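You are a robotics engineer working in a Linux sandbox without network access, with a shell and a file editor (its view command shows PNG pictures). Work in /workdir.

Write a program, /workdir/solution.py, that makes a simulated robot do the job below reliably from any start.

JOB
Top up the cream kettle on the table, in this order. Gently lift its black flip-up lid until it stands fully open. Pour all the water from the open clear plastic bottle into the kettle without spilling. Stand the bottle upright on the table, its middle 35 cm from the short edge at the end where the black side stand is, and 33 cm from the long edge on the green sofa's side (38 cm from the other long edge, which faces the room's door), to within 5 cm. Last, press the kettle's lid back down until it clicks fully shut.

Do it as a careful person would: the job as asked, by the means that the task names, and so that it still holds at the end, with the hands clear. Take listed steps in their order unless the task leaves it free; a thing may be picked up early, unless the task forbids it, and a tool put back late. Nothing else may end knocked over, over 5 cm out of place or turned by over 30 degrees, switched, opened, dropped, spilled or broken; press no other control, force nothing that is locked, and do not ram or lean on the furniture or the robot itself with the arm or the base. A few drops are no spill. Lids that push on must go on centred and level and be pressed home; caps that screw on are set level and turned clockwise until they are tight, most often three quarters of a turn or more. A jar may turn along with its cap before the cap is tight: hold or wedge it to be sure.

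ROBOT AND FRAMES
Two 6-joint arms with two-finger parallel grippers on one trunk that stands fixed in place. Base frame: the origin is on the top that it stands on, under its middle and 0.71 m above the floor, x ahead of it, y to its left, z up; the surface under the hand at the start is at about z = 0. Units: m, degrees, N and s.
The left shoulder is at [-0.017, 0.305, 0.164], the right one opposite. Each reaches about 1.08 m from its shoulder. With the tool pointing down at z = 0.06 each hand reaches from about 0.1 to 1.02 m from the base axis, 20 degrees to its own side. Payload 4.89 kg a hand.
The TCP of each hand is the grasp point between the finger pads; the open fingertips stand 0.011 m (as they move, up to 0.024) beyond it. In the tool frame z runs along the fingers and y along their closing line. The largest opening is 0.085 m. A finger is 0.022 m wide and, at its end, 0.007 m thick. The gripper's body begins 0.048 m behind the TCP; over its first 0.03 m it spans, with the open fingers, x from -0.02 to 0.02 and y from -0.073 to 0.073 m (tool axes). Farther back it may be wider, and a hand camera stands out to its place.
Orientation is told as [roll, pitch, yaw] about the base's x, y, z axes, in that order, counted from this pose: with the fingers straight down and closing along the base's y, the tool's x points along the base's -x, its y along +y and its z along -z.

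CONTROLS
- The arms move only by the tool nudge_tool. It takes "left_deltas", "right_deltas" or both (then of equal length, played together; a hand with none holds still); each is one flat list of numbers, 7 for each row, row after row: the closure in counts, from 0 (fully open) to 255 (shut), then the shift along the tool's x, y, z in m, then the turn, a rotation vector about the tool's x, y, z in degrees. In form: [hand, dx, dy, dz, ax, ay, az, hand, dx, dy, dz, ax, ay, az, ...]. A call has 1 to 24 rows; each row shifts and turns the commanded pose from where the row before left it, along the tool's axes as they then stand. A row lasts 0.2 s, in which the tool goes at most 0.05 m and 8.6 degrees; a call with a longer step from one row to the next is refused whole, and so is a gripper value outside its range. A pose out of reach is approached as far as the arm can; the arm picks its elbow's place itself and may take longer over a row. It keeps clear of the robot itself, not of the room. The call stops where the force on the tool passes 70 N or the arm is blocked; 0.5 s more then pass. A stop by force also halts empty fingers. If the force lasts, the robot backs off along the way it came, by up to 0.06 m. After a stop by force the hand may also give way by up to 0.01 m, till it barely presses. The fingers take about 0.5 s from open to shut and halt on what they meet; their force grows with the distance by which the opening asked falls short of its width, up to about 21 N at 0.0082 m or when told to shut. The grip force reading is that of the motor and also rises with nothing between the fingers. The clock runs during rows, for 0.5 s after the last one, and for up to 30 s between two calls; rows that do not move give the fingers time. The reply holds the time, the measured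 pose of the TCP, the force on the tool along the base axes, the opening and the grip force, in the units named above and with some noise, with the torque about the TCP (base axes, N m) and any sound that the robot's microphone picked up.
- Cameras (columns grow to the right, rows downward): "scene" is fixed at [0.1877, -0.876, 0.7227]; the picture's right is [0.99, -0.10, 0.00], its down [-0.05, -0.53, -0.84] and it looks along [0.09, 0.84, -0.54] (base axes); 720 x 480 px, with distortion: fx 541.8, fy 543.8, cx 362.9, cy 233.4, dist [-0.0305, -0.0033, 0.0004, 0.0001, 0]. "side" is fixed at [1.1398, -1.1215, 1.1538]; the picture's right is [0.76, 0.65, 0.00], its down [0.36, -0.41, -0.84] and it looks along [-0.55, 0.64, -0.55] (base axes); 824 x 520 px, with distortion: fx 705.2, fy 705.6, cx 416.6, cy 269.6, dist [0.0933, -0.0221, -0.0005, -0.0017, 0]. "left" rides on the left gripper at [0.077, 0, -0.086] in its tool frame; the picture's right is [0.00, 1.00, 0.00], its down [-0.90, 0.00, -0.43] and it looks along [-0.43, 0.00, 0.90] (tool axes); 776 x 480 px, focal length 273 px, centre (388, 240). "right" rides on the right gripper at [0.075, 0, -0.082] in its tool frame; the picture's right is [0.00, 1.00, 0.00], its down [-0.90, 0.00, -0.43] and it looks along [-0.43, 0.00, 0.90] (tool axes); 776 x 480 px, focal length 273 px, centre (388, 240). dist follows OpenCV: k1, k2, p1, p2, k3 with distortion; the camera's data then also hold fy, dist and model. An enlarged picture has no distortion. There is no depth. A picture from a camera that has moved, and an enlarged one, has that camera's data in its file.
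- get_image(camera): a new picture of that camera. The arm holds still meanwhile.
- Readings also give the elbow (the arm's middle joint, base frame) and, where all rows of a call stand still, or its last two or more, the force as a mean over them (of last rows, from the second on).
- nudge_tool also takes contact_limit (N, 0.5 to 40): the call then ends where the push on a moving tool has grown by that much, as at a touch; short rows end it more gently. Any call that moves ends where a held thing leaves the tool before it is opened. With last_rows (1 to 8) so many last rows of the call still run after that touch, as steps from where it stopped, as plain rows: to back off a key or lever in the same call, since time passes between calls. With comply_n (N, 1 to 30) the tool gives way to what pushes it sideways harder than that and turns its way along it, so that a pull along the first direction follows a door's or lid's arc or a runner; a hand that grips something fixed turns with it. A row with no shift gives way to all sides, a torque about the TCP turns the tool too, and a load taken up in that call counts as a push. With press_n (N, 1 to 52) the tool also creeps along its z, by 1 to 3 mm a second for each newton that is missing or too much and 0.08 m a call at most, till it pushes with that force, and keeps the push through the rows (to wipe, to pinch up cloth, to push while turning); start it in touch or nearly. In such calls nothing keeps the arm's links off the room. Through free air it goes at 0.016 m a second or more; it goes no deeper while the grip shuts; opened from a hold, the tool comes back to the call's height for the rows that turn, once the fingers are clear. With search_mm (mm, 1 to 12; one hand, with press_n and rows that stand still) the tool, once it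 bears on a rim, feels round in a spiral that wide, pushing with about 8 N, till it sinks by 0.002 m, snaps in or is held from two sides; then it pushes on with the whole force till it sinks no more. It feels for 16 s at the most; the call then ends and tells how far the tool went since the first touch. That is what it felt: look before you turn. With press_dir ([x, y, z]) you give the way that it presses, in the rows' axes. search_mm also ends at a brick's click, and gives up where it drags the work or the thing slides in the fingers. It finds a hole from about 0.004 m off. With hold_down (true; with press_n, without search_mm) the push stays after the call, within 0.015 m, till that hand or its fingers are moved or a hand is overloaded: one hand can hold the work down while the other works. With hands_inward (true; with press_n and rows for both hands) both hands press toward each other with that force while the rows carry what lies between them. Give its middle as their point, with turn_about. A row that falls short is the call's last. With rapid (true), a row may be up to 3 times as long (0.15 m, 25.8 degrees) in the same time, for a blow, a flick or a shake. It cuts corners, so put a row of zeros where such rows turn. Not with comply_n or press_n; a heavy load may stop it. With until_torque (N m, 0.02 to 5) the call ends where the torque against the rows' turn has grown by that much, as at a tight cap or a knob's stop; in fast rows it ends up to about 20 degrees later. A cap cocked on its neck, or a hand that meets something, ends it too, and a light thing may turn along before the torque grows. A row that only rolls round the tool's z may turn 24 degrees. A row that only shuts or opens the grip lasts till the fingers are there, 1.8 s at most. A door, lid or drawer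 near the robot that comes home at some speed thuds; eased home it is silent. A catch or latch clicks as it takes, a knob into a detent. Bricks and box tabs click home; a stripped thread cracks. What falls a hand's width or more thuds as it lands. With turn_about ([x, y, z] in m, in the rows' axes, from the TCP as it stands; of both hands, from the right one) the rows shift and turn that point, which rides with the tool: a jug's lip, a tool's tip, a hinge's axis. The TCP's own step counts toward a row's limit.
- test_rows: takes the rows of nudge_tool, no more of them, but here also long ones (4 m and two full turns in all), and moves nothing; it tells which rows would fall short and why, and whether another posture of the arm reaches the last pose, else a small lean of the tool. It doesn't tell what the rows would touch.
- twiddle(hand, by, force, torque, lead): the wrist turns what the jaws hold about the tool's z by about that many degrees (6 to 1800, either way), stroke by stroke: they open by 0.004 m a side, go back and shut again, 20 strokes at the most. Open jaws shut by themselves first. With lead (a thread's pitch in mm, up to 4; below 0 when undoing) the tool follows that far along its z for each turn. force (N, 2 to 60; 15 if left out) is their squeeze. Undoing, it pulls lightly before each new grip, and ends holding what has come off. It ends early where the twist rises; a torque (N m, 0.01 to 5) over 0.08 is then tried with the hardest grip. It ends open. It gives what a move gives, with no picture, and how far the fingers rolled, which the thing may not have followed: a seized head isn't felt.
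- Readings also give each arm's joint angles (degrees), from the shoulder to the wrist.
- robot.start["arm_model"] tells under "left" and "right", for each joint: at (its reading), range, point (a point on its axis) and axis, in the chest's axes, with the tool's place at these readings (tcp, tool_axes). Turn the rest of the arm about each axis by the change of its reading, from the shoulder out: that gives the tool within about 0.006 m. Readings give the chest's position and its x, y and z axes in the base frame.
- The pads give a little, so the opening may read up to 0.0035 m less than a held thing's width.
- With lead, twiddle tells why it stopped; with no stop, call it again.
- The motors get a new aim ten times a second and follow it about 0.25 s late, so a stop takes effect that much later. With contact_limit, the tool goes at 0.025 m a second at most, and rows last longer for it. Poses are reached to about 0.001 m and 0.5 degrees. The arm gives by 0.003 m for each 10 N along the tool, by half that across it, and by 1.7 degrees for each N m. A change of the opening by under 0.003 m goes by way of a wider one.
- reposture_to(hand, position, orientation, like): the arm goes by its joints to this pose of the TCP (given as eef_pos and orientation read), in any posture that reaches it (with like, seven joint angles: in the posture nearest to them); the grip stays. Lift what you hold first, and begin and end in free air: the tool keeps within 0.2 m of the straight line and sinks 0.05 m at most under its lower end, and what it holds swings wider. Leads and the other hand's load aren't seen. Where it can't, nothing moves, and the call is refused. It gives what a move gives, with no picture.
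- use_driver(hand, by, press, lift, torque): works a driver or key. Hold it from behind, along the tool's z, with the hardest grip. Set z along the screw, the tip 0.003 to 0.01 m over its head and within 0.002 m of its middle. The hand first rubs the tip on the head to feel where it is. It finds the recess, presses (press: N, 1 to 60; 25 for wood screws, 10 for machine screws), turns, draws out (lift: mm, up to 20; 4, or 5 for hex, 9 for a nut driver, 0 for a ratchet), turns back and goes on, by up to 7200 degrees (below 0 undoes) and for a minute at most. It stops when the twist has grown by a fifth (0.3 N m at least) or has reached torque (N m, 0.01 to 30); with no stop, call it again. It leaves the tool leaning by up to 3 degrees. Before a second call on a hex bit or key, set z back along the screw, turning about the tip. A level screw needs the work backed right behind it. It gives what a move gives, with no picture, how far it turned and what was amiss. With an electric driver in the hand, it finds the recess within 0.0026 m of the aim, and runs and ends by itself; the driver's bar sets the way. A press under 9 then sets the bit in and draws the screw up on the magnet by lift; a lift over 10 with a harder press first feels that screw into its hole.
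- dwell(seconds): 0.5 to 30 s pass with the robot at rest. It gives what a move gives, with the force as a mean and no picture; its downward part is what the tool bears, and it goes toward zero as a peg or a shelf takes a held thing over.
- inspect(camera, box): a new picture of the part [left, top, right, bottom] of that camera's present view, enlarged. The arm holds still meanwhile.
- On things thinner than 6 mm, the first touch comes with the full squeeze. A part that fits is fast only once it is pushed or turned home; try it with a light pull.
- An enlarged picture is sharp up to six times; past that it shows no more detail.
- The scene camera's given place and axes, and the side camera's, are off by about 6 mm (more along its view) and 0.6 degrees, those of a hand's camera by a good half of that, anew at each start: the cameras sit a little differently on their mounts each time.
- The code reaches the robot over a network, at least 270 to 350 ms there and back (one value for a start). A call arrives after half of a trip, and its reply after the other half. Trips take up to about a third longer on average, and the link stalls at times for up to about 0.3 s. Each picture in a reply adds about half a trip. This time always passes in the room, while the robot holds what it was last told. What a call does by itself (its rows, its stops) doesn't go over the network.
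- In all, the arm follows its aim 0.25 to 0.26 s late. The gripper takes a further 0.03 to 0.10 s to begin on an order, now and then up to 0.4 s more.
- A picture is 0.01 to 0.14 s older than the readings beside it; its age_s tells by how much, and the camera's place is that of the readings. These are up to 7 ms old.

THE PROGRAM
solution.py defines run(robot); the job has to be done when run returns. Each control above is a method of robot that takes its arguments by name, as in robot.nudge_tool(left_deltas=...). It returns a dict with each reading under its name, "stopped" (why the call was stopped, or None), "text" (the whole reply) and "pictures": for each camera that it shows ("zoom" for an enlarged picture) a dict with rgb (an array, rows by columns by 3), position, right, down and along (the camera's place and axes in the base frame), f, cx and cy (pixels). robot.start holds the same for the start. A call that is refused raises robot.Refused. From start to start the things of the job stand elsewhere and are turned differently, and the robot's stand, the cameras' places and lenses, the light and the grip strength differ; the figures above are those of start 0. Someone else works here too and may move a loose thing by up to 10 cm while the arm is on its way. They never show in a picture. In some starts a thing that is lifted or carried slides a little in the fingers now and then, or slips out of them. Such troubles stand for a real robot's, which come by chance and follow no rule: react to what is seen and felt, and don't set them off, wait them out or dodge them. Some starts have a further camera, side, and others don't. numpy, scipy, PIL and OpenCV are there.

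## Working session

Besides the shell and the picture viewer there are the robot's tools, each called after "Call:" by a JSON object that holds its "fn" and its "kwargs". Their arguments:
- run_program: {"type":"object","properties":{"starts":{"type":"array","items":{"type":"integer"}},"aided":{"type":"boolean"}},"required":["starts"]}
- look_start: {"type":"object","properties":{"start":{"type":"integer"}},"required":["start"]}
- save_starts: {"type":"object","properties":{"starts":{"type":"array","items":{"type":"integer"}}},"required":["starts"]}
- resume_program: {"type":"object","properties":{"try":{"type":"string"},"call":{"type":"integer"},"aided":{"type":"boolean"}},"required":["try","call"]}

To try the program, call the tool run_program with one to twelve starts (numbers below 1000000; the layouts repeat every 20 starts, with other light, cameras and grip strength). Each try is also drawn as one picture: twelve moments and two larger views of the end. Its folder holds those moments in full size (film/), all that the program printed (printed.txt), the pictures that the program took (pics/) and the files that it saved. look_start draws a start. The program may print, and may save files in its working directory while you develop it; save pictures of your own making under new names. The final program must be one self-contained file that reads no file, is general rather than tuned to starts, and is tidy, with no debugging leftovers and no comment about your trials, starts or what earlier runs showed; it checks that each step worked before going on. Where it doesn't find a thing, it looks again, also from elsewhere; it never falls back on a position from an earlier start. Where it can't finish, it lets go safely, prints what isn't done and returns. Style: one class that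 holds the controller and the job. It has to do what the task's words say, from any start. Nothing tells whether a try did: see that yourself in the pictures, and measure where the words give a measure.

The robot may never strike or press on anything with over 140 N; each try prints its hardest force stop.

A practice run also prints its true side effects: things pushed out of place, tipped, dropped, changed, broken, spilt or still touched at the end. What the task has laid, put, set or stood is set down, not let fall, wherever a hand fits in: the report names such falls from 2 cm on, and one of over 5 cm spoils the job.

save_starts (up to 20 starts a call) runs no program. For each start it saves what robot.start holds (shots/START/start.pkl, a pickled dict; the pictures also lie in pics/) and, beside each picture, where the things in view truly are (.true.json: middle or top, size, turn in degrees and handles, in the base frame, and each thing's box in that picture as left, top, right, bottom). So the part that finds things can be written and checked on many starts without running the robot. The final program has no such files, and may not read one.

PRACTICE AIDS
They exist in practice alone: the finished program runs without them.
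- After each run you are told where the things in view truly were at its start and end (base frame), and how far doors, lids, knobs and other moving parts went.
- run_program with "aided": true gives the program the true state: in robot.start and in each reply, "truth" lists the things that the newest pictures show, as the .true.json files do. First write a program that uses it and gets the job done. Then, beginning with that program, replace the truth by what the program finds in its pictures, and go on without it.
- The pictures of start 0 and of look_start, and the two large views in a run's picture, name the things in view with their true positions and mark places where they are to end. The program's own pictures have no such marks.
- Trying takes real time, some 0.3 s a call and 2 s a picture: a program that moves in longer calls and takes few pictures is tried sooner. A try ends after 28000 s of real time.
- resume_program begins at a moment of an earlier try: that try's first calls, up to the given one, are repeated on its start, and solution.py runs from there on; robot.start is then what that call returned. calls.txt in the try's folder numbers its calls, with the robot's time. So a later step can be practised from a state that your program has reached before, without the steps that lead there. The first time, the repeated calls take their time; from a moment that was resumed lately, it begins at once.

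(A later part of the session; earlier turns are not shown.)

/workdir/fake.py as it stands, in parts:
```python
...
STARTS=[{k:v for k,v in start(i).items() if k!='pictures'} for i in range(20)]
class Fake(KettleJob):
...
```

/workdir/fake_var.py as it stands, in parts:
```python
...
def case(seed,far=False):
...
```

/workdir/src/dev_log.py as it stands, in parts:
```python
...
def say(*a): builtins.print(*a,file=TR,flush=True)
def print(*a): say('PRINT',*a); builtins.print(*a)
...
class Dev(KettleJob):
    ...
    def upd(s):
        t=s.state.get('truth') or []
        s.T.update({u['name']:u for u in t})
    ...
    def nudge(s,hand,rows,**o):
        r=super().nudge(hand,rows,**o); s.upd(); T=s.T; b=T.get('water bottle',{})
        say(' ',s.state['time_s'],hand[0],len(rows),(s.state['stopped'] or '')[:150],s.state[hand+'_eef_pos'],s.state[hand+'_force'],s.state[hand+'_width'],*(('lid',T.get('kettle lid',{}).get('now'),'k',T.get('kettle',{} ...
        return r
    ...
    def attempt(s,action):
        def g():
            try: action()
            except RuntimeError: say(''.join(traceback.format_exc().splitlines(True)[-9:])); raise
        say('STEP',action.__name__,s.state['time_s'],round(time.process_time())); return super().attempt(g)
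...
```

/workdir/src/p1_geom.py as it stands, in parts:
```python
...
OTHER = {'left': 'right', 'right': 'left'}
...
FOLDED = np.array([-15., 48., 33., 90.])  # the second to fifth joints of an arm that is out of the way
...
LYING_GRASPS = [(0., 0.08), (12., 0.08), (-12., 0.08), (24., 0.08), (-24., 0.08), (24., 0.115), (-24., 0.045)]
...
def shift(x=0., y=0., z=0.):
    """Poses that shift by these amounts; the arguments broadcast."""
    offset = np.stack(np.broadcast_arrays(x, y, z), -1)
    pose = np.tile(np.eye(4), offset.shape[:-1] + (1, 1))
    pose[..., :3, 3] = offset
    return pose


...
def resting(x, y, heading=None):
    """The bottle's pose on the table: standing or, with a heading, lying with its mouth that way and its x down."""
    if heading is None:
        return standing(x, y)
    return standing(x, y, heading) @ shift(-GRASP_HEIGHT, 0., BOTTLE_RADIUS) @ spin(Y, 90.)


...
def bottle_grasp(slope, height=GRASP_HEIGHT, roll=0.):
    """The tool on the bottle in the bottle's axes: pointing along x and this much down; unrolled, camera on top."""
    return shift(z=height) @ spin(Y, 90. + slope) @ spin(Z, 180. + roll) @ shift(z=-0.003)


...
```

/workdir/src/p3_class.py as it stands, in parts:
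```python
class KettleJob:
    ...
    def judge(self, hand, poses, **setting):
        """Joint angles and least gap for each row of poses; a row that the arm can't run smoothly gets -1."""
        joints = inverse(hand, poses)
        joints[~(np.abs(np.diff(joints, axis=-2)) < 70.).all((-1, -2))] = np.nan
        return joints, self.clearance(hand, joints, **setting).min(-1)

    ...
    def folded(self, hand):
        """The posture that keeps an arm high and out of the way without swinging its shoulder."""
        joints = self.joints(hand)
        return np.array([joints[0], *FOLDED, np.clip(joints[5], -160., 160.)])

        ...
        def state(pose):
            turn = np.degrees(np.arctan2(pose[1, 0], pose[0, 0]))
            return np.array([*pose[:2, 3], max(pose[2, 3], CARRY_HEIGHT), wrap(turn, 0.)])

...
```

```bash
cd /workdir; for s in 1 13; do echo == $s; grep -n -B28 -A22 -m1 "did not arrive" runs/016_start$s/trace.txt | cut -c1-260; done
```

```text
== 1
76-  pic 16 right see_load
77-    fit_load [-79.8  -0.   31.1] 14.4 0.51
78-  117.8 r 14  [0.2259, -0.2209, 0.2006] [0.2, -0.1, -1.8] 0.0586 lid 81.9 k [0.278, -0.054, 0.098] b [0.223, -0.207, 0.223] 30 
79-  pic 17 right see_load
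80-    fit_load [-80.1  -0.   31. ] 14.3 0.48
81-  122.3 r 12  [0.2282, -0.2099, 0.2141] [0.5, -0.2, -1.7] 0.0586 lid 81.9 k [0.278, -0.054, 0.098] b [0.227, -0.188, 0.229] 55 
82-  pic 18 left sight_kettle
83-    fit_kettle [ 0.2558 -0.0749 40.5    81.    ] 0.34
84-  pic 19 right see_load
85-    fit_load [-79.8  -0.   31. ] 14.3 0.44
86-  130.5 r 20  [0.2267, -0.2195, 0.2287] [-0.4, 0.4, -1.6] 0.0586 lid 81.9 k [0.278, -0.054, 0.098] b [0.227, -0.194, 0.235] 75 
87-    weight 1.32
88-  pic 20 right see_load
89-    fit_load [-80.   -0.   30.1] 14.0 0.39
90-  137.0 r 12  [0.2242, -0.2219, 0.2379] [-0.3, 0.2, -1.2] 0.0586 lid 81.9 k [0.278, -0.054, 0.098] b [0.225, -0.195, 0.24] 85 
91-    weight 1.27
92-  pic 21 right see_load
93-    fit_load [-79.4  -0.   27.6] 13.1 0.37
94-  144.0 r 13  [0.2247, -0.2208, 0.2515] [0.3, 0.7, 0.1] 0.0586 lid 81.9 k [0.278, -0.054, 0.098] b [0.226, -0.194, 0.249] 95 
95-    weight 1.34
96-  pic 22 right see_load
97-    fit_load [-79.7  -0.   25.1] 12.0 0.37
98-  155.4 r 16  [0.224, -0.2137, 0.2246] [0.2, -0.2, 0.1] 0.0586 lid 81.8 k [0.278, -0.054, 0.098] b [0.224, -0.191, 0.238] 58 
99-  159.5 r 16  [0.2204, -0.2264, 0.2185] [-0.4, 0.1, -0.2] 0.0586 lid 81.8 k [0.278, -0.054, 0.098] b [0.216, -0.22, 0.244] 10 
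100-  File "solution.py", line 1305, in tip_out
101-    self.move(hand, poses[tilt::-1] @ self.grasp(hand), step=0.02, turn=4.)
102-    ~~~~~~~~~^^^^^^^^^^^^^^^^^^^^^^^^^^^^^^^^^^^^^^^^^^^^^^^^^^^^^^^^^^^^^^
103-  File "solution.py", line 711, in move
104:    require(np.linalg.norm((self.pose(hand) - self.aim[hand])[:3, 3]) < 0.015, f'the {hand} hand did not arrive')
105-    ~~~~~~~^^^^^^^^^^^^^^^^^^^^^^^^^^^^^^^^^^^^^^^^^^^^^^^^^^^^^^^^^^^^^^^^^^^^^^^^^^^^^^^^^^^^^^^^^^^^^^^^^^^^^^
106-  File "solution.py", line 78, in require
107-    raise RuntimeError(trouble)
108-RuntimeError: the right hand did not arrive
109-
110-PRINT Setback: the right hand did not arrive.
111-STEP recover 159.5 34
112-  pic 23 right see_load
113-    fit_load [-79.6  -0.   28.3] 13.3 0.46
114-    find_route 29
115-  164.3 l 15  [0.1709, 0.2028, 0.6599] [-0.5, 0.5, 0.3] 0.0851 lid 81.8 k [0.278, -0.054, 0.098] b [0.216, -0.22, 0.244] 10 
116-    find_route 37
117-  pic 24 right see_load
118-    fit_load [-79.6  -0.   28.5] 13.4 0.48
119-  169.1 r 13  [0.3686, -0.2342, 0.171] [0.2, 0.0, -0.7] 0.0586 lid 81.8 k [0.278, -0.054, 0.098] b [0.362, -0.232, 0.197] 2 
120-  pic 25 right see_load
121-    fit_load [-79.6  -0.   29.5] 13.8 0.47
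122-  173.5 r 11  [0.5224, -0.2294, 0.1194] [-0.5, -0.5, 0.4] 0.0586 lid 81.8 k [0.278, -0.054, 0.098] b [0.516, -0.227, 0.145] 2 
123-  pic 26 right see_load
124-    fit_load [-80.1  -0.   30.2] 13.9 0.49
125-  177.0 r 7  [0.5215, -0.2299, 0.098] [-0.1, -0.2, -0.2] 0.0586 lid 81.8 k [0.278, -0.054, 0.098] b [0.516, -0.227, 0.124] 2 
126-  181.2 r 17  [0.5223, -0.2298, 0.082] [-0.4, -1.0, 0.0] 0.0586 lid 81.8 k [0.278, -0.054, 0.098] b [0.516, -0.227, 0.108] 2 
== 13
80-  pic 18 right see_load
81-    fit_load [-80.3  -0.   30.5] 15.0 0.38
82-  132.4 r 14  [0.2632, -0.1035, 0.2007] [-0.2, 1.0, -2.1] 0.0595 lid 81.9 k [0.126, -0.026, 0.098] b [0.25, -0.099, 0.222] 30 
83-  pic 19 right see_load
84-    fit_load [-80.5  -0.   31.3] 15.0 0.4
85-  136.9 r 12  [0.2559, -0.0947, 0.2155] [1.0, 0.4, -1.4] 0.0595 lid 81.9 k [0.126, -0.026, 0.098] b [0.238, -0.085, 0.23] 54 
86-  pic 20 left sight_kettle
87-    fit_kettle [  0.1501  -0.0069 215.625   82.    ] 0.35
88-  pic 21 right see_load
89-    fit_load [-81.4  -0.   31.7] 15.1 0.38
90-  145.3 r 20  [0.2623, -0.1024, 0.2287] [0.1, 0.1, -0.8] 0.0595 lid 81.9 k [0.126, -0.026, 0.098] b [0.242, -0.09, 0.235] 75 
91-    weight 1.66
92-  pic 22 right see_load
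93-    fit_load [-81.4  -0.   31.9] 15.1 0.33
94-  152.0 r 12  [0.2649, -0.1015, 0.2395] [-0.1, 0.2, -0.6] 0.0595 lid 81.9 k [0.126, -0.026, 0.098] b [0.244, -0.088, 0.242] 85 
95-    weight 1.59
96-  pic 23 right see_load
97-    fit_load [-78.8  -0.   24.4] 13.5 0.32
98-  159.0 r 13  [0.2624, -0.1076, 0.2503] [0.1, -0.4, -1.1] 0.0595 lid 81.9 k [0.126, -0.026, 0.098] b [0.242, -0.094, 0.249] 94 
99-    weight 1.24
100-  pic 24 right see_load
101-    fit_load [-79.3  -0.   21.1] 12.4 0.32
102-  170.5 r 16  [0.2563, -0.1045, 0.2246] [0.8, -0.4, -0.8] 0.0595 lid 81.8 k [0.126, -0.026, 0.098] b [0.239, -0.093, 0.238] 58 
103-  174.5 r 16  [0.2639, -0.1127, 0.2185] [-0.2, 0.0, -0.3] 0.0595 lid 81.8 k [0.126, -0.026, 0.098] b [0.258, -0.113, 0.243] 10 
104-  File "solution.py", line 1305, in tip_out
105-    self.move(hand, poses[tilt::-1] @ self.grasp(hand), step=0.02, turn=4.)
106-    ~~~~~~~~~^^^^^^^^^^^^^^^^^^^^^^^^^^^^^^^^^^^^^^^^^^^^^^^^^^^^^^^^^^^^^^
107-  File "solution.py", line 711, in move
108:    require(np.linalg.norm((self.pose(hand) - self.aim[hand])[:3, 3]) < 0.015, f'the {hand} hand did not arrive')
109-    ~~~~~~~^^^^^^^^^^^^^^^^^^^^^^^^^^^^^^^^^^^^^^^^^^^^^^^^^^^^^^^^^^^^^^^^^^^^^^^^^^^^^^^^^^^^^^^^^^^^^^^^^^^^^^
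110-  File "solution.py", line 78, in require
111-    raise RuntimeError(trouble)
112-RuntimeError: the right hand did not arrive
113-
114-PRINT Setback: the right hand did not arrive.
115-STEP recover 174.5 44
116-  pic 25 right see_load
117-    fit_load [-79.1  -0.   21.6] 12.3 0.39
118-    find_route 34
119-  179.1 l 13  [0.1295, 0.1872, 0.6628] [0.7, -0.3, 0.7] 0.0855 lid 81.8 k [0.126, -0.026, 0.098] b [0.258, -0.113, 0.243] 10 
120-    find_route 49
121-  pic 26 right see_load
122-    fit_load [-79.   -0.   21.6] 12.4 0.38
123-  183.4 r 12  [0.3608, -0.2205, 0.185] [0.5, 0.1, -1.1] 0.0595 lid 81.8 k [0.126, -0.026, 0.098] b [0.356, -0.222, 0.21] 1 
124-  pic 27 right see_load
125-    fit_load [-80.2  -0.   29. ] 14.5 0.34
126-  187.3 r 10  [0.4479, -0.3157, 0.1548] [-0.2, -0.1, -0.2] 0.0595 lid 81.8 k [0.126, -0.026, 0.098] b [0.442, -0.315, 0.179] 3 
127-  pic 28 right see_load
128-    fit_load [-79.6  -0.   28.4] 14.6 0.45
129-  191.5 r 10  [0.5321, -0.4136, 0.1172] [-0.6, 0.1, -0.5] 0.0595 lid 81.8 k [0.126, -0.026, 0.098] b [0.528, -0.41, 0.142] 3 
130-  pic 29 right see_load
```

```bash
cd /workdir; ls runs/016_start1; sed -n 55,75p runs/016_start1/calls.txt; sed -n 55,80p runs/016_start13/calls.txt; grep -n -B16 -A12 "did not arrive" runs/016_start1/trace.txt | tail -45 | cut -c1-250
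```

```text
calls.txt
film
film.png
log.pkl
pics
printed.txt
solution.py
trace.txt
55 132.8 s dwell
56 133.1 s get_image
57 137.0 s nudge_tool
58 139.3 s dwell
59 139.6 s get_image
60 144.0 s nudge_tool
61 146.3 s dwell
62 146.6 s get_image
63 155.4 s nudge_tool
64 159.5 s nudge_tool
65 159.8 s get_image
66 164.3 s nudge_tool
67 164.7 s get_image
68 169.1 s nudge_tool
69 169.5 s get_image
70 173.5 s nudge_tool
71 173.8 s get_image
72 177.0 s nudge_tool
73 181.2 s nudge_tool
74 182.5 s nudge_tool
75 184.2 s nudge_tool
55 137.3 s get_image
56 139.5 s get_image
57 145.3 s nudge_tool
58 147.6 s dwell
59 147.9 s get_image
60 152.0 s nudge_tool
61 154.3 s dwell
62 154.6 s get_image
63 159.0 s nudge_tool
64 161.3 s dwell
65 161.7 s get_image
66 170.5 s nudge_tool
67 174.5 s nudge_tool
68 174.9 s get_image
69 179.1 s nudge_tool
70 179.4 s get_image
71 183.4 s nudge_tool
72 183.8 s get_image
73 187.3 s nudge_tool
74 187.8 s get_image
75 191.5 s nudge_tool
76 191.8 s get_image
77 195.0 s nudge_tool
78 199.1 s nudge_tool
79 200.7 s nudge_tool
80 202.4 s nudge_tool
114-    find_route 29
115-  164.3 l 15  [0.1709, 0.2028, 0.6599] [-0.5, 0.5, 0.3] 0.0851 lid 81.8 k [0.278, -0.054, 0.098] b [0.216, -0.22, 0.244] 10 
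116-    find_route 37
117-  pic 24 right see_load
118-    fit_load [-79.6  -0.   28.5] 13.4 0.48
119-  169.1 r 13  [0.3686, -0.2342, 0.171] [0.2, 0.0, -0.7] 0.0586 lid 81.8 k [0.278, -0.054, 0.098] b [0.362, -0.232, 0.197] 2 
120-  pic 25 right see_load
121-    fit_load [-79.6  -0.   29.5] 13.8 0.47
122-  173.5 r 11  [0.5224, -0.2294, 0.1194] [-0.5, -0.5, 0.4] 0.0586 lid 81.8 k [0.278, -0.054, 0.098] b [0.516, -0.227, 0.145] 2 
--
206-  303.2 r 19  [0.2246, -0.2182, 0.2165] [-0.4, 0.7, 0.7] 0.0577 lid 81.8 k [0.278, -0.054, 0.098] b [0.228, -0.195, 0.23] 61 
207-  307.8 r 19  [0.2218, -0.2289, 0.2004] [-0.1, -0.2, -0.7] 0.0577 lid 81.8 k [0.278, -0.054, 0.098] b [0.219, -0.228, 0.227] 1 
208-    weight 0.35
209-    find_route 30
210-  314.0 l 15  [0.1374, 0.1898, 0.6592] [-1.0, -0.5, 0.0] 0.0851 lid 81.8 k [0.278, -0.054, 0.098] b [0.219, -0.228, 0.227] 1 
211-    find_route 24
212-PRINT FAULT topple 314.0
213-  pic 49 right see_load
214-    fit_load [-79.7  -0.   25.3] 13.3 0.52
215-  318.0 r 10  [0.2131, -0.3546, 0.1392] [0.3, 0.5, 0.3] 0.0577 lid 81.8 k [0.278, -0.054, 0.098] b [0.219, -0.355, 0.163] 4 
216-  320.4 r 8  [0.2136, -0.3549, 0.098] [0.9, 0.6, 0.7] 0.0577 lid 81.8 k [0.278, -0.054, 0.098] b [0.22, -0.355, 0.122] 4 
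217-  323.4 r 13  [0.1847, -0.3547, 0.1104] [18.1, -10.3, 4.1] 0.0577 lid 81.8 k [0.278, -0.054, 0.098] b [0.189, -0.355, 0.137] 10 ['the right upper arm leant on something, up to 21 N']
218-  File "solution.py", line 1504, in carry
219-    s.move(hand,low@shift(x=.032)@spin(Y,np.linspace(0,28,5))@shift(x=-.032)@G,step=.01,turn=3.); s.closure=0; s.nudge(hand,np.zeros((2,6))); s.grip(hand,FULL_OPENING); s.grip(hand,0.)
220-    ~~~~~~^^^^^^^^^^^^^^^^^^^^^^^^^^^^^^^^^^^^^^^^^^^^^^^^^^^^^^^^^^^^^^^^^^^^^^^^^^^^^^^^^^^^^^
221-  File "solution.py", line 711, in move
222:    require(np.linalg.norm((self.pose(hand) - self.aim[hand])[:3, 3]) < 0.015, f'the {hand} hand did not arrive')
223-    ~~~~~~~^^^^^^^^^^^^^^^^^^^^^^^^^^^^^^^^^^^^^^^^^^^^^^^^^^^^^^^^^^^^^^^^^^^^^^^^^^^^^^^^^^^^^^^^^^^^^^^^^^^^^^
224-  File "solution.py", line 78, in require
225-    raise RuntimeError(trouble)
226:RuntimeError: the right hand did not arrive
227-
228:PRINT Setback: the right hand did not arrive.
229-STEP recover 323.4 64
230-  pic 50 right see_load
231-    fit_load [-80.   -0.   30.4] 24.1 0.41
232-    find_route 6
233-  pic 51 right see_load
234-    fit_load [-79.9  -0.   30.3] 24.2 0.49
235-  327.9 r 8  [0.1919, -0.3974, 0.1193] [0.0, -0.1, -0.4] 0.0577 lid 81.8 k [0.278, -0.054, 0.098] b [0.2, -0.397, 0.145] 1 ['the right upper arm leant on something, up to 21 N']
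236-  pic 52 right see_load
237-    fit_load [-78.8  -0.   28.8] 25.0 0.49
238-  331.3 r 8  [0.1967, -0.3998, 0.0967] [0.0, -0.7, -0.3] 0.0577 lid 81.8 k [0.278, -0.054, 0.098] b [0.205, -0.4, 0.122] 1 
239-  335.6 r 17 stopped in row 17 (right hand): the force on the tool changed by as much as was asked; the commanded pose now lies on the row's line, as far along as  [0.1974, -0.4003, 0.0812] [-0.6, -0.1, 0.9] 0.0577 lid 81.8 k [0.278, -0.054, 0.09
240-  337.2 r 3  [0.1969, -0.4006, 0.0812] [0.0, 0.6, -0.2] 0.0706 lid 81.8 k [0.278, -0.054, 0.098] b [0.205, -0.401, 0.107] 1 
```

```bash
cd /workdir; python - <<'E'
s=open('src/dev_log.py').read()
s=s.replace("except RuntimeError: say(''.join(traceback.format_exc().splitlines(True)[-9:])); raise","except Exception: say(traceback.format_exc()); raise")
s=s.replace("        r=super().nudge(hand,rows,**o); s.upd()","        try: r=super().nudge(hand,rows,**o)\n        except Exception as e: print('NUDGE RAISED',type(e),e); raise\n        s.upd()")
open('src/dev_log.py','w').write(s)
E
./build.sh src/dev_log.py; cd /tmp && python -c "import sys; sys.path.insert(0,'/workdir'); import solution"; grep -l "did not arrive\|Setback: [A-Z]" /workdir/runs/*/printed.txt; cat /workdir/runs/*/printed.txt | grep Setback | sort | uniq -c
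```

```text
/workdir/runs/011_start61/printed.txt
/workdir/runs/016_start1/printed.txt
/workdir/runs/016_start13/printed.txt
     12 Setback: dev toppled.
     34 Setback: neither hand can reach the bottle where it lies.
     10 Setback: neither hand can take the bottle where it has to go.
      1 Setback: the bottle has slid so that its way is no longer free.
      4 Setback: the bottle has slipped.
      4 Setback: the bottle is not where it was.
      9 Setback: the kettle is not seen under the bottle.
      2 Setback: the kettle or its lid has been moved.
      3 Setback: the knob is not where it was.
      4 Setback: the right hand did not arrive.
```

Call:
{"fn": "run_program", "kwargs": {"starts": [1,13], "aided": true}}

```text
start 1: the program ran to its end; ended at 280 s after 109 calls; force stops 0; side effects: none; picture: runs/017_start1/film.png
truly, at the start (base frame, m): kettle lid middle [0.255, -0.073, 0.199], turned to -0.0 degrees (shut 0.0, open 82.0); water bottle middle [0.512, -0.226, 0.107], turned 0.0 degrees; kettle middle [0.276, -0.055, 0.098], turned 42.0 degrees; table top [0.098, 0.02, 0.0], turned 90.0 degrees
truly, at the end (base frame, m): kettle lid middle [0.255, -0.073, 0.199], turned to -0.0 degrees (shut 0.0, open 82.0); water bottle middle [0.212, -0.399, 0.107], turned 17.0 degrees; kettle middle [0.277, -0.055, 0.098], turned 42.0 degrees; table top [0.098, 0.02, 0.0], turned 90.0 degrees
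truly, parts that move: kettle lid turns from 0 (shut) to 82 (open) degrees: -0 at the start, -0 to 82 on the way, -0 at the end; kettle switch turns from 0 (shut) to 14 (open) degrees: -0 at the start, -0 to -0 on the way, 0 at the end
Done: the water is in the kettle, the bottle stands at its place and the lid is shut.

start 13: the program ran to its end; ended at 298 s after 113 calls; force stops 0; side effects: none; picture: runs/017_start13/film.png
truly, at the start (base frame, m): kettle lid middle [0.149, -0.01, 0.199], turned to -0.0 degrees (shut 0.0, open 82.0); water bottle middle [0.526, -0.409, 0.107], turned 151.0 degrees; kettle middle [0.126, -0.026, 0.098], turned -144.0 degrees
truly, at the end (base frame, m): kettle lid middle [0.149, -0.01, 0.199], turned to -0.0 degrees (shut 0.0, open 82.0); water bottle middle [0.204, -0.447, 0.107], turned -169.0 degrees; kettle middle [0.126, -0.026, 0.098], turned -145.0 degrees
truly, parts that move: kettle lid turns from 0 (shut) to 82 (open) degrees: -0 at the start, -0 to 82 on the way, -0 at the end; kettle switch turns from 0 (shut) to 14 (open) degrees: 0 at the start, 0 to 0 on the way, 0 at the end
Done: the water is in the kettle, the bottle stands at its place and the lid is shut.
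```

```bash
cd /workdir; cat runs/011_start61/printed.txt; grep -n -B16 -m1 "did not arrive" runs/011_start61/trace.txt | cut -c1-250; ls runs/016_start1/pics | sed -n 40,70p; ls -la --time-style=full-iso runs/016_start1/pics | grep png | sed -n 20,34p; sed -n 96,106p runs/017_start1/trace.txt | cut -c1-200
```

```text
layout 1 ['k1', 'topple']
FAULT k1 7.1
Setback: the knob is not where it was.
FAULT topple 205.3
Setback: the right hand did not arrive.
Done: the water is in the kettle, the bottle stands at its place and the lid is shut.
130-  194.7 r 19  [0.2199, -0.2155, 0.2179] [-0.2, -0.3, 0.0] 0.0592 
131-  199.3 r 19  [0.2168, -0.2274, 0.2015] [0.4, -1.0, -0.8] 0.0592 
132-    weight 0.14
133-    find_route 34
134-  205.3 l 14  [0.1312, 0.1862, 0.6604] [0.6, -0.7, -0.3] 0.085 
135-    find_route 24
136-PRINT FAULT topple 205.3
137-  pic 28 right see_load
138-    fit_load [-80.8  -0.   27.7] 13.9 0.45
139-  210.2 r 10  [0.2076, -0.3551, 0.1467] [0.4, -0.6, 0.1] 0.0592 
140-  212.6 r 8  [0.2082, -0.3553, 0.0992] [0.4, -0.3, -0.2] 0.0592 
141-  215.5 r 13  [0.1784, -0.3582, 0.1112] [7.9, -12.2, 6.3] 0.0584 ['the right upper arm leant on something, up to 16 N']
142-  File "solution.py", line 1346, in carry
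143-    s.move(hand,low@shift(x=.032)@spin(Y,np.linspace(0,28,5))@shift(x=-.032)@G,step=.01,turn=3.); s.closure=0; s.nudge(hand,np.zeros((2,6))); s.grip(hand,FULL_OPENING); s.grip(hand,0.)
144-    ~~~~~~^^^^^^^^^^^^^^^^^^^^^^^^^^^^^^^^^^^^^^^^^^^^^^^^^^^^^^^^^^^^^^^^^^^^^^^^^^^^^^^^^^^^^^
145-  File "solution.py", line 618, in move
146:    require(np.linalg.norm((self.pose(hand) - self.aim[hand])[:3, 3]) < 0.015, f'the {hand} hand did not arrive')
059_left.png
062_right.json
062_right.png
065_right.json
065_right.png
067_left.json
067_left.png
068_right.json
068_right.png
073_right.json
073_right.png
076_right.json
076_right.png
080_right.json
080_right.png
085_right.json
085_right.png
088_right.json
088_right.png
090_right.json
090_right.png
093_right.json
093_right.png
101_right.json
101_right.png
102_right.json
102_right.png
103_left.json
103_left.png
104_right.json
104_right.png
-rw-r--r-- 1 agent agent 463368 1970-01-01 00:00:00.000000000 +0000 059_left.png
-rw-r--r-- 1 agent agent 432693 1970-01-01 00:00:00.000000000 +0000 062_right.png
-rw-r--r-- 1 agent agent 440852 1970-01-01 00:00:00.000000000 +0000 065_right.png
-rw-r--r-- 1 agent agent 462228 1970-01-01 00:00:00.000000000 +0000 067_left.png
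-rw-r--r-- 1 agent agent 423767 1970-01-01 00:00:00.000000000 +0000 068_right.png
-rw-r--r-- 1 agent agent 416569 1970-01-01 00:00:00.000000000 +0000 073_right.png
-rw-r--r-- 1 agent agent 416740 1970-01-01 00:00:00.000000000 +0000 076_right.png
-rw-r--r-- 1 agent agent 420791 1970-01-01 00:00:00.000000000 +0000 080_right.png
-rw-r--r-- 1 agent agent 437345 1970-01-01 00:00:00.000000000 +0000 085_right.png
-rw-r--r-- 1 agent agent 439890 1970-01-01 00:00:00.000000000 +0000 088_right.png
-rw-r--r-- 1 agent agent 426788 1970-01-01 00:00:00.000000000 +0000 090_right.png
-rw-r--r-- 1 agent agent 434075 1970-01-01 00:00:00.000000000 +0000 093_right.png
-rw-r--r-- 1 agent agent 414966 1970-01-01 00:00:00.000000000 +0000 101_right.png
-rw-r--r-- 1 agent agent 430625 1970-01-01 00:00:00.000000000 +0000 102_right.png
-rw-r--r-- 1 agent agent 482950 1970-01-01 00:00:00.000000000 +0000 103_left.png
    fit_load [-80.   -0.   25.4] 12.6 0.37
  163.9 r 13  [0.224, -0.2142, 0.2678] [0.5, -0.1, -0.2] 0.0582 lid 81.9 k [0.277, -0.055, 0.098] b [0.225, -0.189, 0.261] 105 
    weight 0.26
  pic 23 right see_load
    fit_load [-80.2  -0.   25.7] 12.6 0.43
  171.8 r 18  [0.2288, -0.194, 0.2968] [0.4, -0.7, -0.8] 0.0582 lid 81.8 k [0.277, -0.055, 0.098] b [0.229, -0.172, 0.283] 122 
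    weight 0.21
    weight 0.29
  pic 24 right see_load
    fit_load [-80.2  -0.   27.6] 13.3 0.4
  182.3 r 19  [0.2247, -0.2161, 0.2178] [0.0, -0.3, -0.6] 0.0582 lid 81.8 k [0.277, -0.055, 0.098] b [0.225, -0.193, 0.23] 61 
```

```bash
cd /workdir; for r in 016_start1 017_start1; do ls runs/$r/pics | grep png | tr '\n' ' '; echo; grep get_image runs/$r/calls.txt | awk '{printf "%s ",$1}'; echo; done; cat runs/016_start1/pics/065_right.json; head -20 runs/016_start1/calls.txt; sed -n 1,30p runs/016_start1/trace.txt | cut -c1-120
```

```text
000_left.png 000_right.png 000_scene.png 000_side.png 001_left.png 002_right.png 006_left.png 007_right.png 011_left.png 014_left.png 031_left.png 035_right.png 038_right.png 040_right.png 049_right.png 052_left.png 053_right.png 056_left.png 057_right.png 059_left.png 062_right.png 065_right.png 067_left.png 068_right.png 073_right.png 076_right.png 080_right.png 085_right.png 088_right.png 090_right.png 093_right.png 101_right.png 102_right.png 103_left.png 104_right.png 107_right.png 110_right.png 112_right.png 120_right.png 122_left.png 124_right.png 126_left.png 127_right.png 129_left.png 132_right.png 134_right.png 136_left.png 137_right.png 141_right.png 144_right.png 148_right.png 151_right.png 156_right.png 162_right.png 166_right.png 167_right.png 169_right.png 176_right.png 177_right.png 178_left.png 179_right.png 183_left.png 185_left.png 205_left.png 207_right.png 
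1 2 5 6 9 11 24 27 29 31 38 40 41 43 44 46 48 50 52 53 56 59 62 65 67 69 71 78 79 80 81 83 85 87 94 96 97 99 100 102 104 106 108 109 112 115 118 121 125 130 134 135 137 143 144 145 146 149 151 169 171 
000_left.png 000_right.png 000_scene.png 000_side.png 001_left.png 002_right.png 006_left.png 007_right.png 011_left.png 014_left.png 031_left.png 035_right.png 038_right.png 040_right.png 049_right.png 052_left.png 053_right.png 056_left.png 057_right.png 060_left.png 062_right.png 065_right.png 067_left.png 068_right.png 072_right.png 076_right.png 079_right.png 083_right.png 088_right.png 094_right.png 096_right.png 099_right.png 107_right.png 111_left.png 113_left.png 133_left.png 135_right.png 
1 2 5 6 9 11 24 27 29 31 38 40 41 43 44 46 48 50 52 53 56 59 62 65 69 74 76 78 85 88 90 107 109 
{"position": [0.3, -0.1914, 0.2839], "right": [0.2228, 0.8376, -0.4987], "down": [0.5207, -0.5348, -0.6655], "along": [-0.8242, -0.1114, -0.5554], "f": 272.8, "cx": 388.0, "cy": 240.0, "age_s": 0.02}1 0.2 s get_image
2 0.9 s get_image
3 3.9 s nudge_tool
4 6.7 s nudge_tool
5 7.0 s get_image
6 7.6 s get_image
7 21.2 s nudge_tool
8 24.2 s nudge_tool
9 24.6 s get_image
10 28.3 s nudge_tool
11 28.7 s get_image
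12 32.1 s nudge_tool
13 33.7 s nudge_tool
14 35.3 s nudge_tool
15 37.3 s nudge_tool
16 39.8 s nudge_tool
17 42.4 s nudge_tool
18 45.0 s nudge_tool
19 47.6 s nudge_tool
20 50.1 s nudge_tool
STEP survey 0.0 0
  pic 0 left survey
    mount_error [ 0.003  -0.0051  0.0025]
  pic 1 right survey
    mount_error [ 0.003   0.0037 -0.0007]
  3.9 l 9  [0.2583, -0.0265, 0.5524] [0.0, -0.6, 0.3] 0.0853 lid -0.0 k [0.276, -0.055, 0.098] b [0.512, -0.226, 0.107] 
  6.7 r 9  [0.2408, -0.4223, 0.5591] [-0.4, 0.0, -0.2] 0.0852 lid -0.0 k [0.276, -0.055, 0.098] b [0.512, -0.226, 0.107]
  pic 2 left survey
  pic 3 right survey
    fit_table [-0.126  -0.7495 -0.05  ] 0.57
    fit_kettle [ 0.2566 -0.0769 41.25    0.    ] 0.49
    fit_bottle [ 0.5151 -0.2284] 0.45
PRINT layout 1 ['topple', (180, 0, 0.08)]
STEP open_lid 6.7 12
    find_route 13
  21.2 r 8  [0.3023, -0.39, 0.6614] [0.2, 0.7, -0.8] 0.0852 lid -0.0 k [0.276, -0.055, 0.098] b [0.512, -0.226, 0.107] 0
    find_route 41
  24.2 l 11  [0.2476, -0.0856, 0.3284] [-0.2, -0.4, 0.0] 0.0853 lid -0.0 k [0.276, -0.055, 0.098] b [0.512, -0.226, 0.10
  pic 4 left sight_kettle
    fit_kettle [ 0.2549 -0.0752 42.375   0.    ] 0.42
  28.3 l 8  [0.2446, -0.0849, 0.2724] [0.4, -0.2, 0.2] 0.0853 lid -0.0 k [0.276, -0.055, 0.098] b [0.512, -0.226, 0.107]
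  pic 5 left sight_kettle
    fit_kettle [ 0.2549 -0.0752 38.625   0.    ] 0.46
  32.1 l 6  [0.2432, -0.083, 0.2366] [0.1, -0.3, 0.4] 0.0503 lid -0.0 k [0.276, -0.055, 0.098] b [0.512, -0.226, 0.107] 
  33.7 l 4  [0.2455, -0.0839, 0.2358] [-0.6, 0.4, -0.3] 0.0503 lid -0.0 k [0.276, -0.055, 0.098] b [0.512, -0.226, 0.107
  35.3 l 3  [0.2451, -0.0836, 0.236] [-1.8, 1.3, -0.3] 0.0238 lid -0.0 k [0.276, -0.055, 0.098] b [0.512, -0.226, 0.107]
  37.3 l 6  [0.2489, -0.08, 0.247] [-1.5, 0.5, -0.5] 0.0238 lid 8.9 k [0.276, -0.055, 0.098] b [0.512, -0.226, 0.107] 0 
  39.8 l 8  [0.2581, -0.0722, 0.2627] [-5.0, 3.3, 1.0] 0.0238 lid 23.0 k [0.276, -0.055, 0.098] b [0.512, -0.226, 0.107]
  42.4 l 9  [0.2699, -0.0616, 0.2753] [-1.8, 0.3, 0.8] 0.0238 lid 37.3 k [0.276, -0.055, 0.098] b [0.512, -0.226, 0.107]
  45.0 l 9  [0.2833, -0.0496, 0.2832] [-2.7, 3.2, -1.5] 0.0238 lid 50.8 k [0.276, -0.055, 0.098] b [0.512, -0.226, 0.107
```

```bash
cd /workdir; awk '/FAULT topple/{f=1} f' runs/016_start14/trace.txt | grep -v "choose_grasp\|File \|~~~\|^    [a-z]*\.\|raise \|require" | cut -c1-230 | sed -n 1,135p
```

```text
PRINT FAULT topple 176.6
  pic 25 right see_load
    fit_load [-79.3  -0.   22.3] 12.5 0.49
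  180.6 r 10  [0.3491, -0.2252, 0.1693] [-0.5, 0.4, 0.4] 0.0592 lid 81.8 k [0.437, 0.094, 0.098] b [0.346, -0.224, 0.195] 1 
  pic 26 right see_load
    fit_load [-79.5  -0.   22.7] 12.8 0.5
  184.4 r 10  [0.2958, -0.3585, 0.1382] [-0.5, 0.3, -0.4] 0.0592 lid 81.8 k [0.437, 0.094, 0.098] b [0.292, -0.358, 0.164] 1 
  186.8 r 8  [0.2952, -0.3581, 0.0981] [0.0, 0.1, 0.0] 0.0592 lid 81.8 k [0.437, 0.094, 0.098] b [0.291, -0.358, 0.123] 1 
  190.2 r 13  [0.254, -0.3527, 0.105] [0.2, -0.5, 0.1] 0.0592 lid 81.8 k [0.437, 0.094, 0.098] b [0.239, -0.351, 0.125] 29 
  191.6 r 2  [0.2541, -0.3527, 0.1049] [0.4, 0.0, 0.4] 0.0782 lid 81.8 k [0.437, 0.094, 0.098] b [0.215, -0.363, 0.097] 42 
  193.1 r 3  [0.2541, -0.3527, 0.1049] [-0.6, -0.6, 0.4] 0.085 lid 81.8 k [0.437, 0.094, 0.098] b [0.215, -0.363, 0.097] 42 
  194.9 r 3  [0.2589, -0.3563, 0.1108] [9.9, -11.0, 19.9] 0.0442 lid 81.8 k [0.437, 0.094, 0.098] b [0.213, -0.355, 0.097] 42 ['the right upper arm leant on something, up to 11 N']
RuntimeError: dev toppled

PRINT Setback: dev toppled.
STEP recover 194.9 36
  pic 27 right see_load
    fit_load [-84.8  -0.   40.6] 7.4 0.17
  197.4 r 19 stopped in row 3 (right hand): the force on the tool changed by as much as was asked; the commanded pose now lies on the row's line, as far along as t [0.2615, -0.3576, 0.1133] [7.9, -3.3, 5.7] 0.0371 lid 81.8 k [0.43
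  199.4 r 3  [0.2611, -0.3571, 0.1133] [0.1, 0.8, -0.6] 0.0707 lid 81.8 k [0.437, 0.094, 0.098] b [0.214, -0.358, 0.097] 43 ['the right upper arm leant on something, up to 4 N']
  201.1 r 3  [0.2611, -0.3571, 0.1133] [0.2, -0.1, 0.2] 0.0852 lid 81.8 k [0.437, 0.094, 0.098] b [0.214, -0.358, 0.097] 43 
  204.3 r 12  [0.3503, -0.3636, 0.1892] [0.1, 0.3, 1.4] 0.0852 lid 81.8 k [0.437, 0.094, 0.098] b [0.213, -0.357, 0.096] 43 
  pic 28 right sight_kettle
    fit_kettle [ 0.4391  0.0409 51.375  82.    ] 0.16
  pic 29 left sight_kettle
    fit_kettle [ 0.4438  0.0603 97.125  80.    ] 0.4
  pic 30 right see_bottle
    fit_bottle [ 0.1757 -0.4224] 0.15
    fit_fallen [  0.21    -0.3629 278.5   ] 0.21
  pic 31 left see_bottle
    fit_bottle [ 0.1225 -0.3751] 0.14
    fit_fallen [  0.233   -0.4049 225.75  ] 0.27
STEP place_bottle 204.3 44
PRINT FORCED (0, 24, 0.115)
PRINT SHIFT [  0.233   -0.4049 225.75  ]
    try: s.shift_fallen(choose)
    def shift_fallen(s,c): print('SHIFT',s.bottle); super().shift_fallen(c); print('SHIFTED',s.bottle)
RuntimeError: neither hand can reach the bottle where it lies

PRINT Setback: neither hand can reach the bottle where it lies.
STEP recover 204.3 45
  pic 32 right sight_kettle
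    fit_kettle [ 0.4393  0.0406 51.     82.    ] 0.16
  pic 33 left sight_kettle
    fit_kettle [ 0.4438  0.0603 97.125  80.    ] 0.41
  pic 34 right see_bottle
    fit_bottle [ 0.2283 -0.3578] 0.15
    fit_fallen [  0.21    -0.3626 277.375 ] 0.21
  pic 35 left see_bottle
    fit_bottle [ 0.1226 -0.3754] 0.14
    fit_fallen [  0.2327  -0.4049 225.625 ] 0.27
STEP place_bottle 204.3 53
PRINT SHIFT [  0.2327  -0.4049 225.625 ]
    find_route 39
  237.2 r 18  [0.2858, -0.3343, 0.6609] [1.2, 0.0, 0.2] 0.0852 lid 81.8 k [0.437, 0.094, 0.098] b [0.215, -0.36, 0.096] 43 
    find_route 66
  243.0 l 16  [0.3761, -0.1212, 0.4812] [0.8, 0.2, -0.6] 0.0854 lid 81.8 k [0.437, 0.094, 0.098] b [0.215, -0.36, 0.096] 43 
  247.1 l 16  [0.2514, -0.3872, 0.3124] [0.1, -0.7, 1.4] 0.0854 lid 81.8 k [0.437, 0.094, 0.098] b [0.215, -0.36, 0.096] 43 
  pic 36 left see_bottle
    fit_bottle [ 0.2015 -0.4249] 0.13
    fit_fallen [  0.2577  -0.3869 298.375 ] 0.12
            'the bottle is not where it was')
            ^^^^^^^^^^^^^^^^^^^^^^^^^^^^^^^^^
RuntimeError: the bottle is not where it was

PRINT Setback: the bottle is not where it was.
STEP recover 247.1 64
  249.6 l 3  [0.2509, -0.3869, 0.3121] [0.3, 0.0, -0.4] 0.0854 lid 81.8 k [0.437, 0.094, 0.098] b [0.215, -0.36, 0.096] 43 
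  251.2 l 4  [0.2509, -0.3869, 0.3121] [-0.7, -0.3, 0.7] 0.0854 lid 81.8 k [0.437, 0.094, 0.098] b [0.215, -0.36, 0.096] 43 
  252.6 r 3  [0.2862, -0.3343, 0.6608] [-0.3, 0.5, -0.4] 0.0852 lid 81.8 k [0.437, 0.094, 0.098] b [0.215, -0.36, 0.096] 43 
  255.0 r 8  [0.2875, -0.3331, 0.72] [0.4, -1.1, -0.1] 0.0852 lid 81.8 k [0.437, 0.094, 0.098] b [0.215, -0.36, 0.096] 44 
  pic 37 left sight_kettle
    fit_kettle [ 0.4069 -0.0429 22.5    82.    ] 0.1
  pic 38 right sight_kettle
    fit_kettle [  0.3834  -0.0297 179.25    38.5   ] 0.12
    find_route 20
  260.3 r 5  [0.2888, -0.3329, 0.6619] [0.0, 0.0, 0.6] 0.0852 lid 81.8 k [0.437, 0.094, 0.098] b [0.215, -0.361, 0.096] 44 
    find_route 34
  266.4 l 23  [0.4449, -0.0623, 0.3652] [0.7, 0.4, -0.1] 0.0854 lid 81.8 k [0.437, 0.094, 0.098] b [0.215, -0.36, 0.096] 44 
  pic 39 left sight_kettle
    fit_kettle [ 0.4405  0.061  96.75   81.    ] 0.38
  pic 40 left see_bottle
    fit_bottle [ 0.0102 -0.2216] 0.09
    fit_fallen [  0.4177  -0.2169 225.75  ] 0.11
  pic 41 right see_bottle
    fit_bottle [ 0.2033 -0.3615] 0.25
    fit_fallen [  0.221   -0.3639 184.25  ] 0.24
    find_route 34
  277.8 l 14  [0.3934, -0.2078, 0.3054] [0.1, -0.4, -0.9] 0.0854 lid 81.8 k [0.437, 0.094, 0.098] b [0.216, -0.361, 0.096] 44 
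  281.4 l 14  [0.328, -0.3555, 0.2831] [-0.1, -0.6, -0.3] 0.0854 lid 81.8 k [0.437, 0.094, 0.098] b [0.216, -0.361, 0.095] 44 
  pic 42 left see_bottle
    fit_bottle [ 0.2165 -0.3611] 0.14
    fit_fallen [  0.1565  -0.2984 148.    ] 0.2
    find_route 52
  289.2 l 15  [0.3185, -0.0879, 0.5107] [-0.1, -0.9, 0.1] 0.0854 lid 81.8 k [0.437, 0.094, 0.098] b [0.216, -0.361, 0.095] 44 
  293.0 l 15  [0.0725, 0.1786, 0.6612] [-0.3, -0.2, -0.3] 0.0854 lid 81.8 k [0.437, 0.094, 0.098] b [0.216, -0.361, 0.095] 44 
    find_route 27
  296.7 r 13  [0.3813, -0.3781, 0.3726] [1.2, 0.3, -0.4] 0.0852 lid 81.8 k [0.437, 0.094, 0.098] b [0.214, -0.357, 0.094] 46 
  pic 43 right see_bottle
    fit_bottle [ 0.2285 -0.3611] 0.19
    fit_fallen [  0.0935  -0.3239 259.    ] 0.19
    find_route 26
  302.5 r 13  [0.2809, -0.3177, 0.6594] [0.5, -0.7, -0.2] 0.0852 lid 81.8 k [0.437, 0.094, 0.098] b [0.215, -0.359, 0.092] 48 
    find_route 45
  306.2 l 14  [0.2248, -0.114, 0.5161] [0.8, -0.9, -0.4] 0.0854 lid 81.8 k [0.437, 0.094, 0.098] b [0.217, -0.359, 0.089] 51 
  309.8 l 14  [0.3522, -0.3046, 0.2427] [-0.1, -0.1, -0.8] 0.0854 lid 81.8 k [0.437, 0.094, 0.098] b [0.218, -0.359, 0.086] 54 
  pic 44 left see_bottle
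    fit_bottle [ 0.2423 -0.2475] 0.21
    fit_fallen [  0.1545  -0.2956 180.    ] 0.19
    find_route 45
  315.6 l 14  [0.267, -0.0989, 0.5154] [0.3, 0.7, 0.8] 0.0854 lid 81.8 k [0.437, 0.094, 0.098] b [0.219, -0.359, 0.085] 55 
  319.2 l 14  [0.1111, 0.183, 0.6588] [0.2, -0.5, -0.3] 0.0854 lid 81.8 k [0.437, 0.094, 0.098] b [0.209, -0.329, 0.06] 73 
    find_route 34
  323.4 r 16  [0.3711, -0.3563, 0.2539] [0.1, -0.4, -0.3] 0.0852 lid 81.8 k [0.437, 0.094, 0.098] b [0.21, -0.327, 0.06] 73 
  pic 45 right see_bottle
    fit_bottle [ 0.041  -0.5198] 0.12
    fit_fallen [  0.1835  -0.3251 182.5   ] 0.21
    find_route 2
  328.3 l 4  [0.1147, 0.1822, 0.6621] [-0.2, -0.6, -0.5] 0.0854 lid 81.8 k [0.437, 0.094, 0.098] b [0.21, -0.328, 0.06] 73 
    find_route 34
  332.4 r 16  [0.2688, -0.2976, 0.6616] [-0.7, 0.0, -0.5] 0.0852 lid 81.8 k [0.437, 0.094, 0.098] b [0.21, -0.327, 0.06] 74 
  pic 46 left survey
  pic 47 right survey
  337.3 l 15  [-0.0134, 0.1822, 0.6984] [0.4, 0.1, -0.6] 0.0854 lid 81.8 k [0.437, 0.094, 0.098] b [0.21, -0.326, 0.059] 74 
  340.0 r 9  [0.2062, -0.3144, 0.6705] [0.4, -0.3, 0.2] 0.0852 lid 81.8 k [0.437, 0.094, 0.098] b [0.21, -0.325, 0.059] 74 
  pic 48 left survey
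  pic 49 right survey
    fit_table [-0.0795 -0.8    -0.05  ] 0.49
    fit_kettle [ 0.4413  0.0631 97.125  79.    ] 0.4
    fit_bottle [ 0.2275 -0.3287] 0.22
    fit_fallen [  0.245   -0.3227 187.375 ] 0.3
STEP place_bottle 340.0 141
PRINT SHIFT [  0.245   -0.3227 187.375 ]
    find_route 10
  373.0 r 6  [0.2689, -0.2969, 0.6625] [0.3, 0.0, 0.4] 0.0852 lid 81.8 k [0.437, 0.094, 0.098] b [0.193, -0.287, 0.031] 90 
```

```bash
cd /workdir; cat > t34.py <<'E'
from fake_var import *
for L,pl in ((5,(.184,-.3026,118)),(16,(.1794,-.3314,124)),(19,(.2206,-.436,235.6)),(4,(.1138,-.121,175)),(3,(.172,-.574,241.7)),(4,(.126,-.22,273)),(17,(.203,-.337,262)),(4,(.181,-.285,318)),(7,(.315,-.464,311.6)),(6,(.195,-.428,285)),(11,(.203,.155,172))):
    st,K,B,T=case(L); j=Fake(STARTS[L],K,B,T); j.table,j.kettle,j.bottle=T,K,np.array(pl); j.lid=82
    print(L,K,pl)
    for hand in OTHER:
      out=[]
      for q1 in (-90,-60,-30,0,30,60,90):
        j.state=dict(j.state); j.state[hand+'_joint angles']=np.insert([30.,*FOLDED,0.],2,0); j.state[OTHER[hand]+'_joint angles']=np.insert([q1,*FOLDED,0.],2,0)
        tool=np.array([resting(*pl)@bottle_grasp(s,h,r) for s,h in LYING_GRASPS for r in(0,180)])[:,None]
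        jo,e=j.judge(hand,tool@shift(z=[-.12,-.06,0]),touch=('bottle',),other=j.folded(OTHER[hand]),shoulder=-1)
        out.append('%5d'%(e.max()*1e3))
      print('  ',hand,*out)
E
OMP_NUM_THREADS=1 python t34.py
```

```text
5 [  0.227  -0.124 123.337] (0.184, -0.3026, 118)
   left   -43   -43   -64   -13    -5    -5    -5
   right -1000 -1000 -1000 -1000 -1000 -1000 -1000
16 [   0.323   -0.057 -142.347] (0.1794, -0.3314, 124)
   left   -10   -46   -58   -14   -13   -10   -10
   right -1000 -1000 -1000 -1000 -1000 -1000 -1000
19 [ 0.272 -0.095 61.712] (0.2206, -0.436, 235.6)
   left   -68   -67   -33    -6    -6    -6    -6
   right -1000 -1000 -1000 -1000 -1000 -1000 -1000
4 [ 0.197 -0.02  27.29 ] (0.1138, -0.121, 175)
   left    -2    -2    -2    -8    -2    -2    -2
   right     1     1     1     1     1     1     1
3 [ 0.183 -0.192 72.988] (0.172, -0.574, 241.7)
   left  -108   -98   -46   -46   -46   -46   -46
   right -1000 -1000 -1000 -1000 -1000 -1000 -1000
4 [ 0.197 -0.02  27.29 ] (0.126, -0.22, 273)
   left    -6   -35   -35   -35    -5    13    13
   right     7     7     7     7     7     7     7
17 [   0.252   -0.029 -100.973] (0.203, -0.337, 262)
   left   -48   -57   -53   -15   -15   -15   -15
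   right     0     0     0     0     0     0     0
4 [ 0.197 -0.02  27.29 ] (0.181, -0.285, 318)
   left    -9   -21   -28     7     7     7     7
   right -1000 -1000 -1000 -1000 -1000 -1000 -1000
7 [ 0.176 -0.16  93.883] (0.315, -0.464, 311.6)
   left   -84   -62    -2    -1    -1    -1    -1
   right    13    13    13    13    13    13    13
6 [ 0.186 -0.162 21.216] (0.195, -0.428, 285)
   left   -67  -110   -66   -50   -50   -50   -50
   right -1000 -1000 -1000 -1000 -1000 -1000 -1000
11 [  0.201   0.032 -25.316] (0.203, 0.155, 172)
   left   -21   -21   -21   -21   -21   -21   -21
   right    -3    -3   -35   -23    -3    -3    -3
```

```bash
cd /workdir; cat > t34.py <<'E'
from fake_var import *
for L,pl in ((5,(.184,-.3026,118)),(16,(.1794,-.3314,124)),(19,(.2206,-.436,235.6)),(4,(.1138,-.121,175)),(3,(.172,-.574,241.7)),(4,(.126,-.22,273)),(17,(.203,-.337,262)),(4,(.181,-.285,318)),(7,(.315,-.464,311.6)),(6,(.195,-.428,285)),(11,(.203,.155,172)),(16,(.299,-.191,200))):
    st,K,B,T=case(L); j=Fake(STARTS[L],K,B,T); j.table,j.kettle,j.bottle=T,K,np.array(pl); j.lid=82
    print(L,K,pl)
    for hand in OTHER:
        q1=30.
        j.state=dict(j.state); j.state[hand+'_joint angles']=np.insert([30.,*FOLDED,0.],2,0); j.state[OTHER[hand]+'_joint angles']=np.insert([q1,*FOLDED,0.],2,0)
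        tool=np.array([resting(*pl)@bottle_grasp(s,h,r) for s,h in [(-24,.025),(-40,.022),(-55,.018),(-70,.016),(0,.19),(25,.19),(45,.19),(60,.19)] for r in(0,180)])[:,None]
        jo,e=j.judge(hand,tool@shift(z=[-.08,-.04,0]),touch=('bottle',),other=j.folded(OTHER[hand]),shoulder=-1)
        print('  %5s'%hand,*['%5d'%(v*1e3) for v in e.reshape(-1,2).max(1)])
E
OMP_NUM_THREADS=1 python t34.py
```

```text
5 [  0.227  -0.124 123.337] (0.184, -0.3026, 118)
   left -1000 -1000 -1000 -1000   -47   -30   -24   -54
  right -1000 -1000   -13     0 -1000   -30   -24   -41
16 [   0.323   -0.057 -142.347] (0.1794, -0.3314, 124)
   left -1000 -1000 -1000 -1000   -22   -18   -27   -88
  right -1000   -22    12     0 -1000 -1000   -10   -48
19 [ 0.272 -0.095 61.712] (0.2206, -0.436, 235.6)
   left   -50   -37   -60   -60 -1000 -1000 -1000 -1000
  right    13    14    15     0 -1000 -1000 -1000 -1000
4 [ 0.197 -0.02  27.29 ] (0.1138, -0.121, 175)
   left   -47   -33   -32   -35   -46   -57   -65   -61
  right   -33   -33   -32   -35   -46   -51   -59   -59
3 [ 0.183 -0.192 72.988] (0.172, -0.574, 241.7)
   left   -28   -13   -20   -27 -1000 -1000 -1000 -1000
  right -1000 -1000 -1000 -1000 -1000 -1000 -1000 -1000
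4 [ 0.197 -0.02  27.29 ] (0.126, -0.22, 273)
   left   -20   -36   -36 -1000   -45 -1000 -1000 -1000
  right   -15   -36   -41   -49 -1000 -1000 -1000 -1000
17 [   0.252   -0.029 -100.973] (0.203, -0.337, 262)
   left   -51   -56   -65   -72   -33 -1000 -1000 -1000
  right   -16   -46   -65   -68 -1000 -1000 -1000   -32
4 [ 0.197 -0.02  27.29 ] (0.181, -0.285, 318)
   left   -21   -55   -57   -88    -2 -1000 -1000 -1000
  right -1000    14   -23   -28 -1000    13    14    15
7 [ 0.176 -0.16  93.883] (0.315, -0.464, 311.6)
   left   -29   -53   -62   -69 -1000 -1000 -1000 -1000
  right -1000 -1000 -1000 -1000    13    13    14    15
6 [ 0.186 -0.162 21.216] (0.195, -0.428, 285)
   left   -48   -46   -53   -52 -1000 -1000 -1000 -1000
  right -1000 -1000 -1000   -52 -1000    13    14    15
11 [  0.201   0.032 -25.316] (0.203, 0.155, 172)
   left    -9    -7    -5    -4 -1000 -1000 -1000 -1000
  right   -36    -7    -5    -4   -12   -27   -52   -33
16 [   0.323   -0.057 -142.347] (0.299, -0.191, 200)
   left   -33   -26   -25   -29   -47   -13  -116  -105
  right   -33   -26   -25   -29 -1000 -1000 -1000 -1000
```

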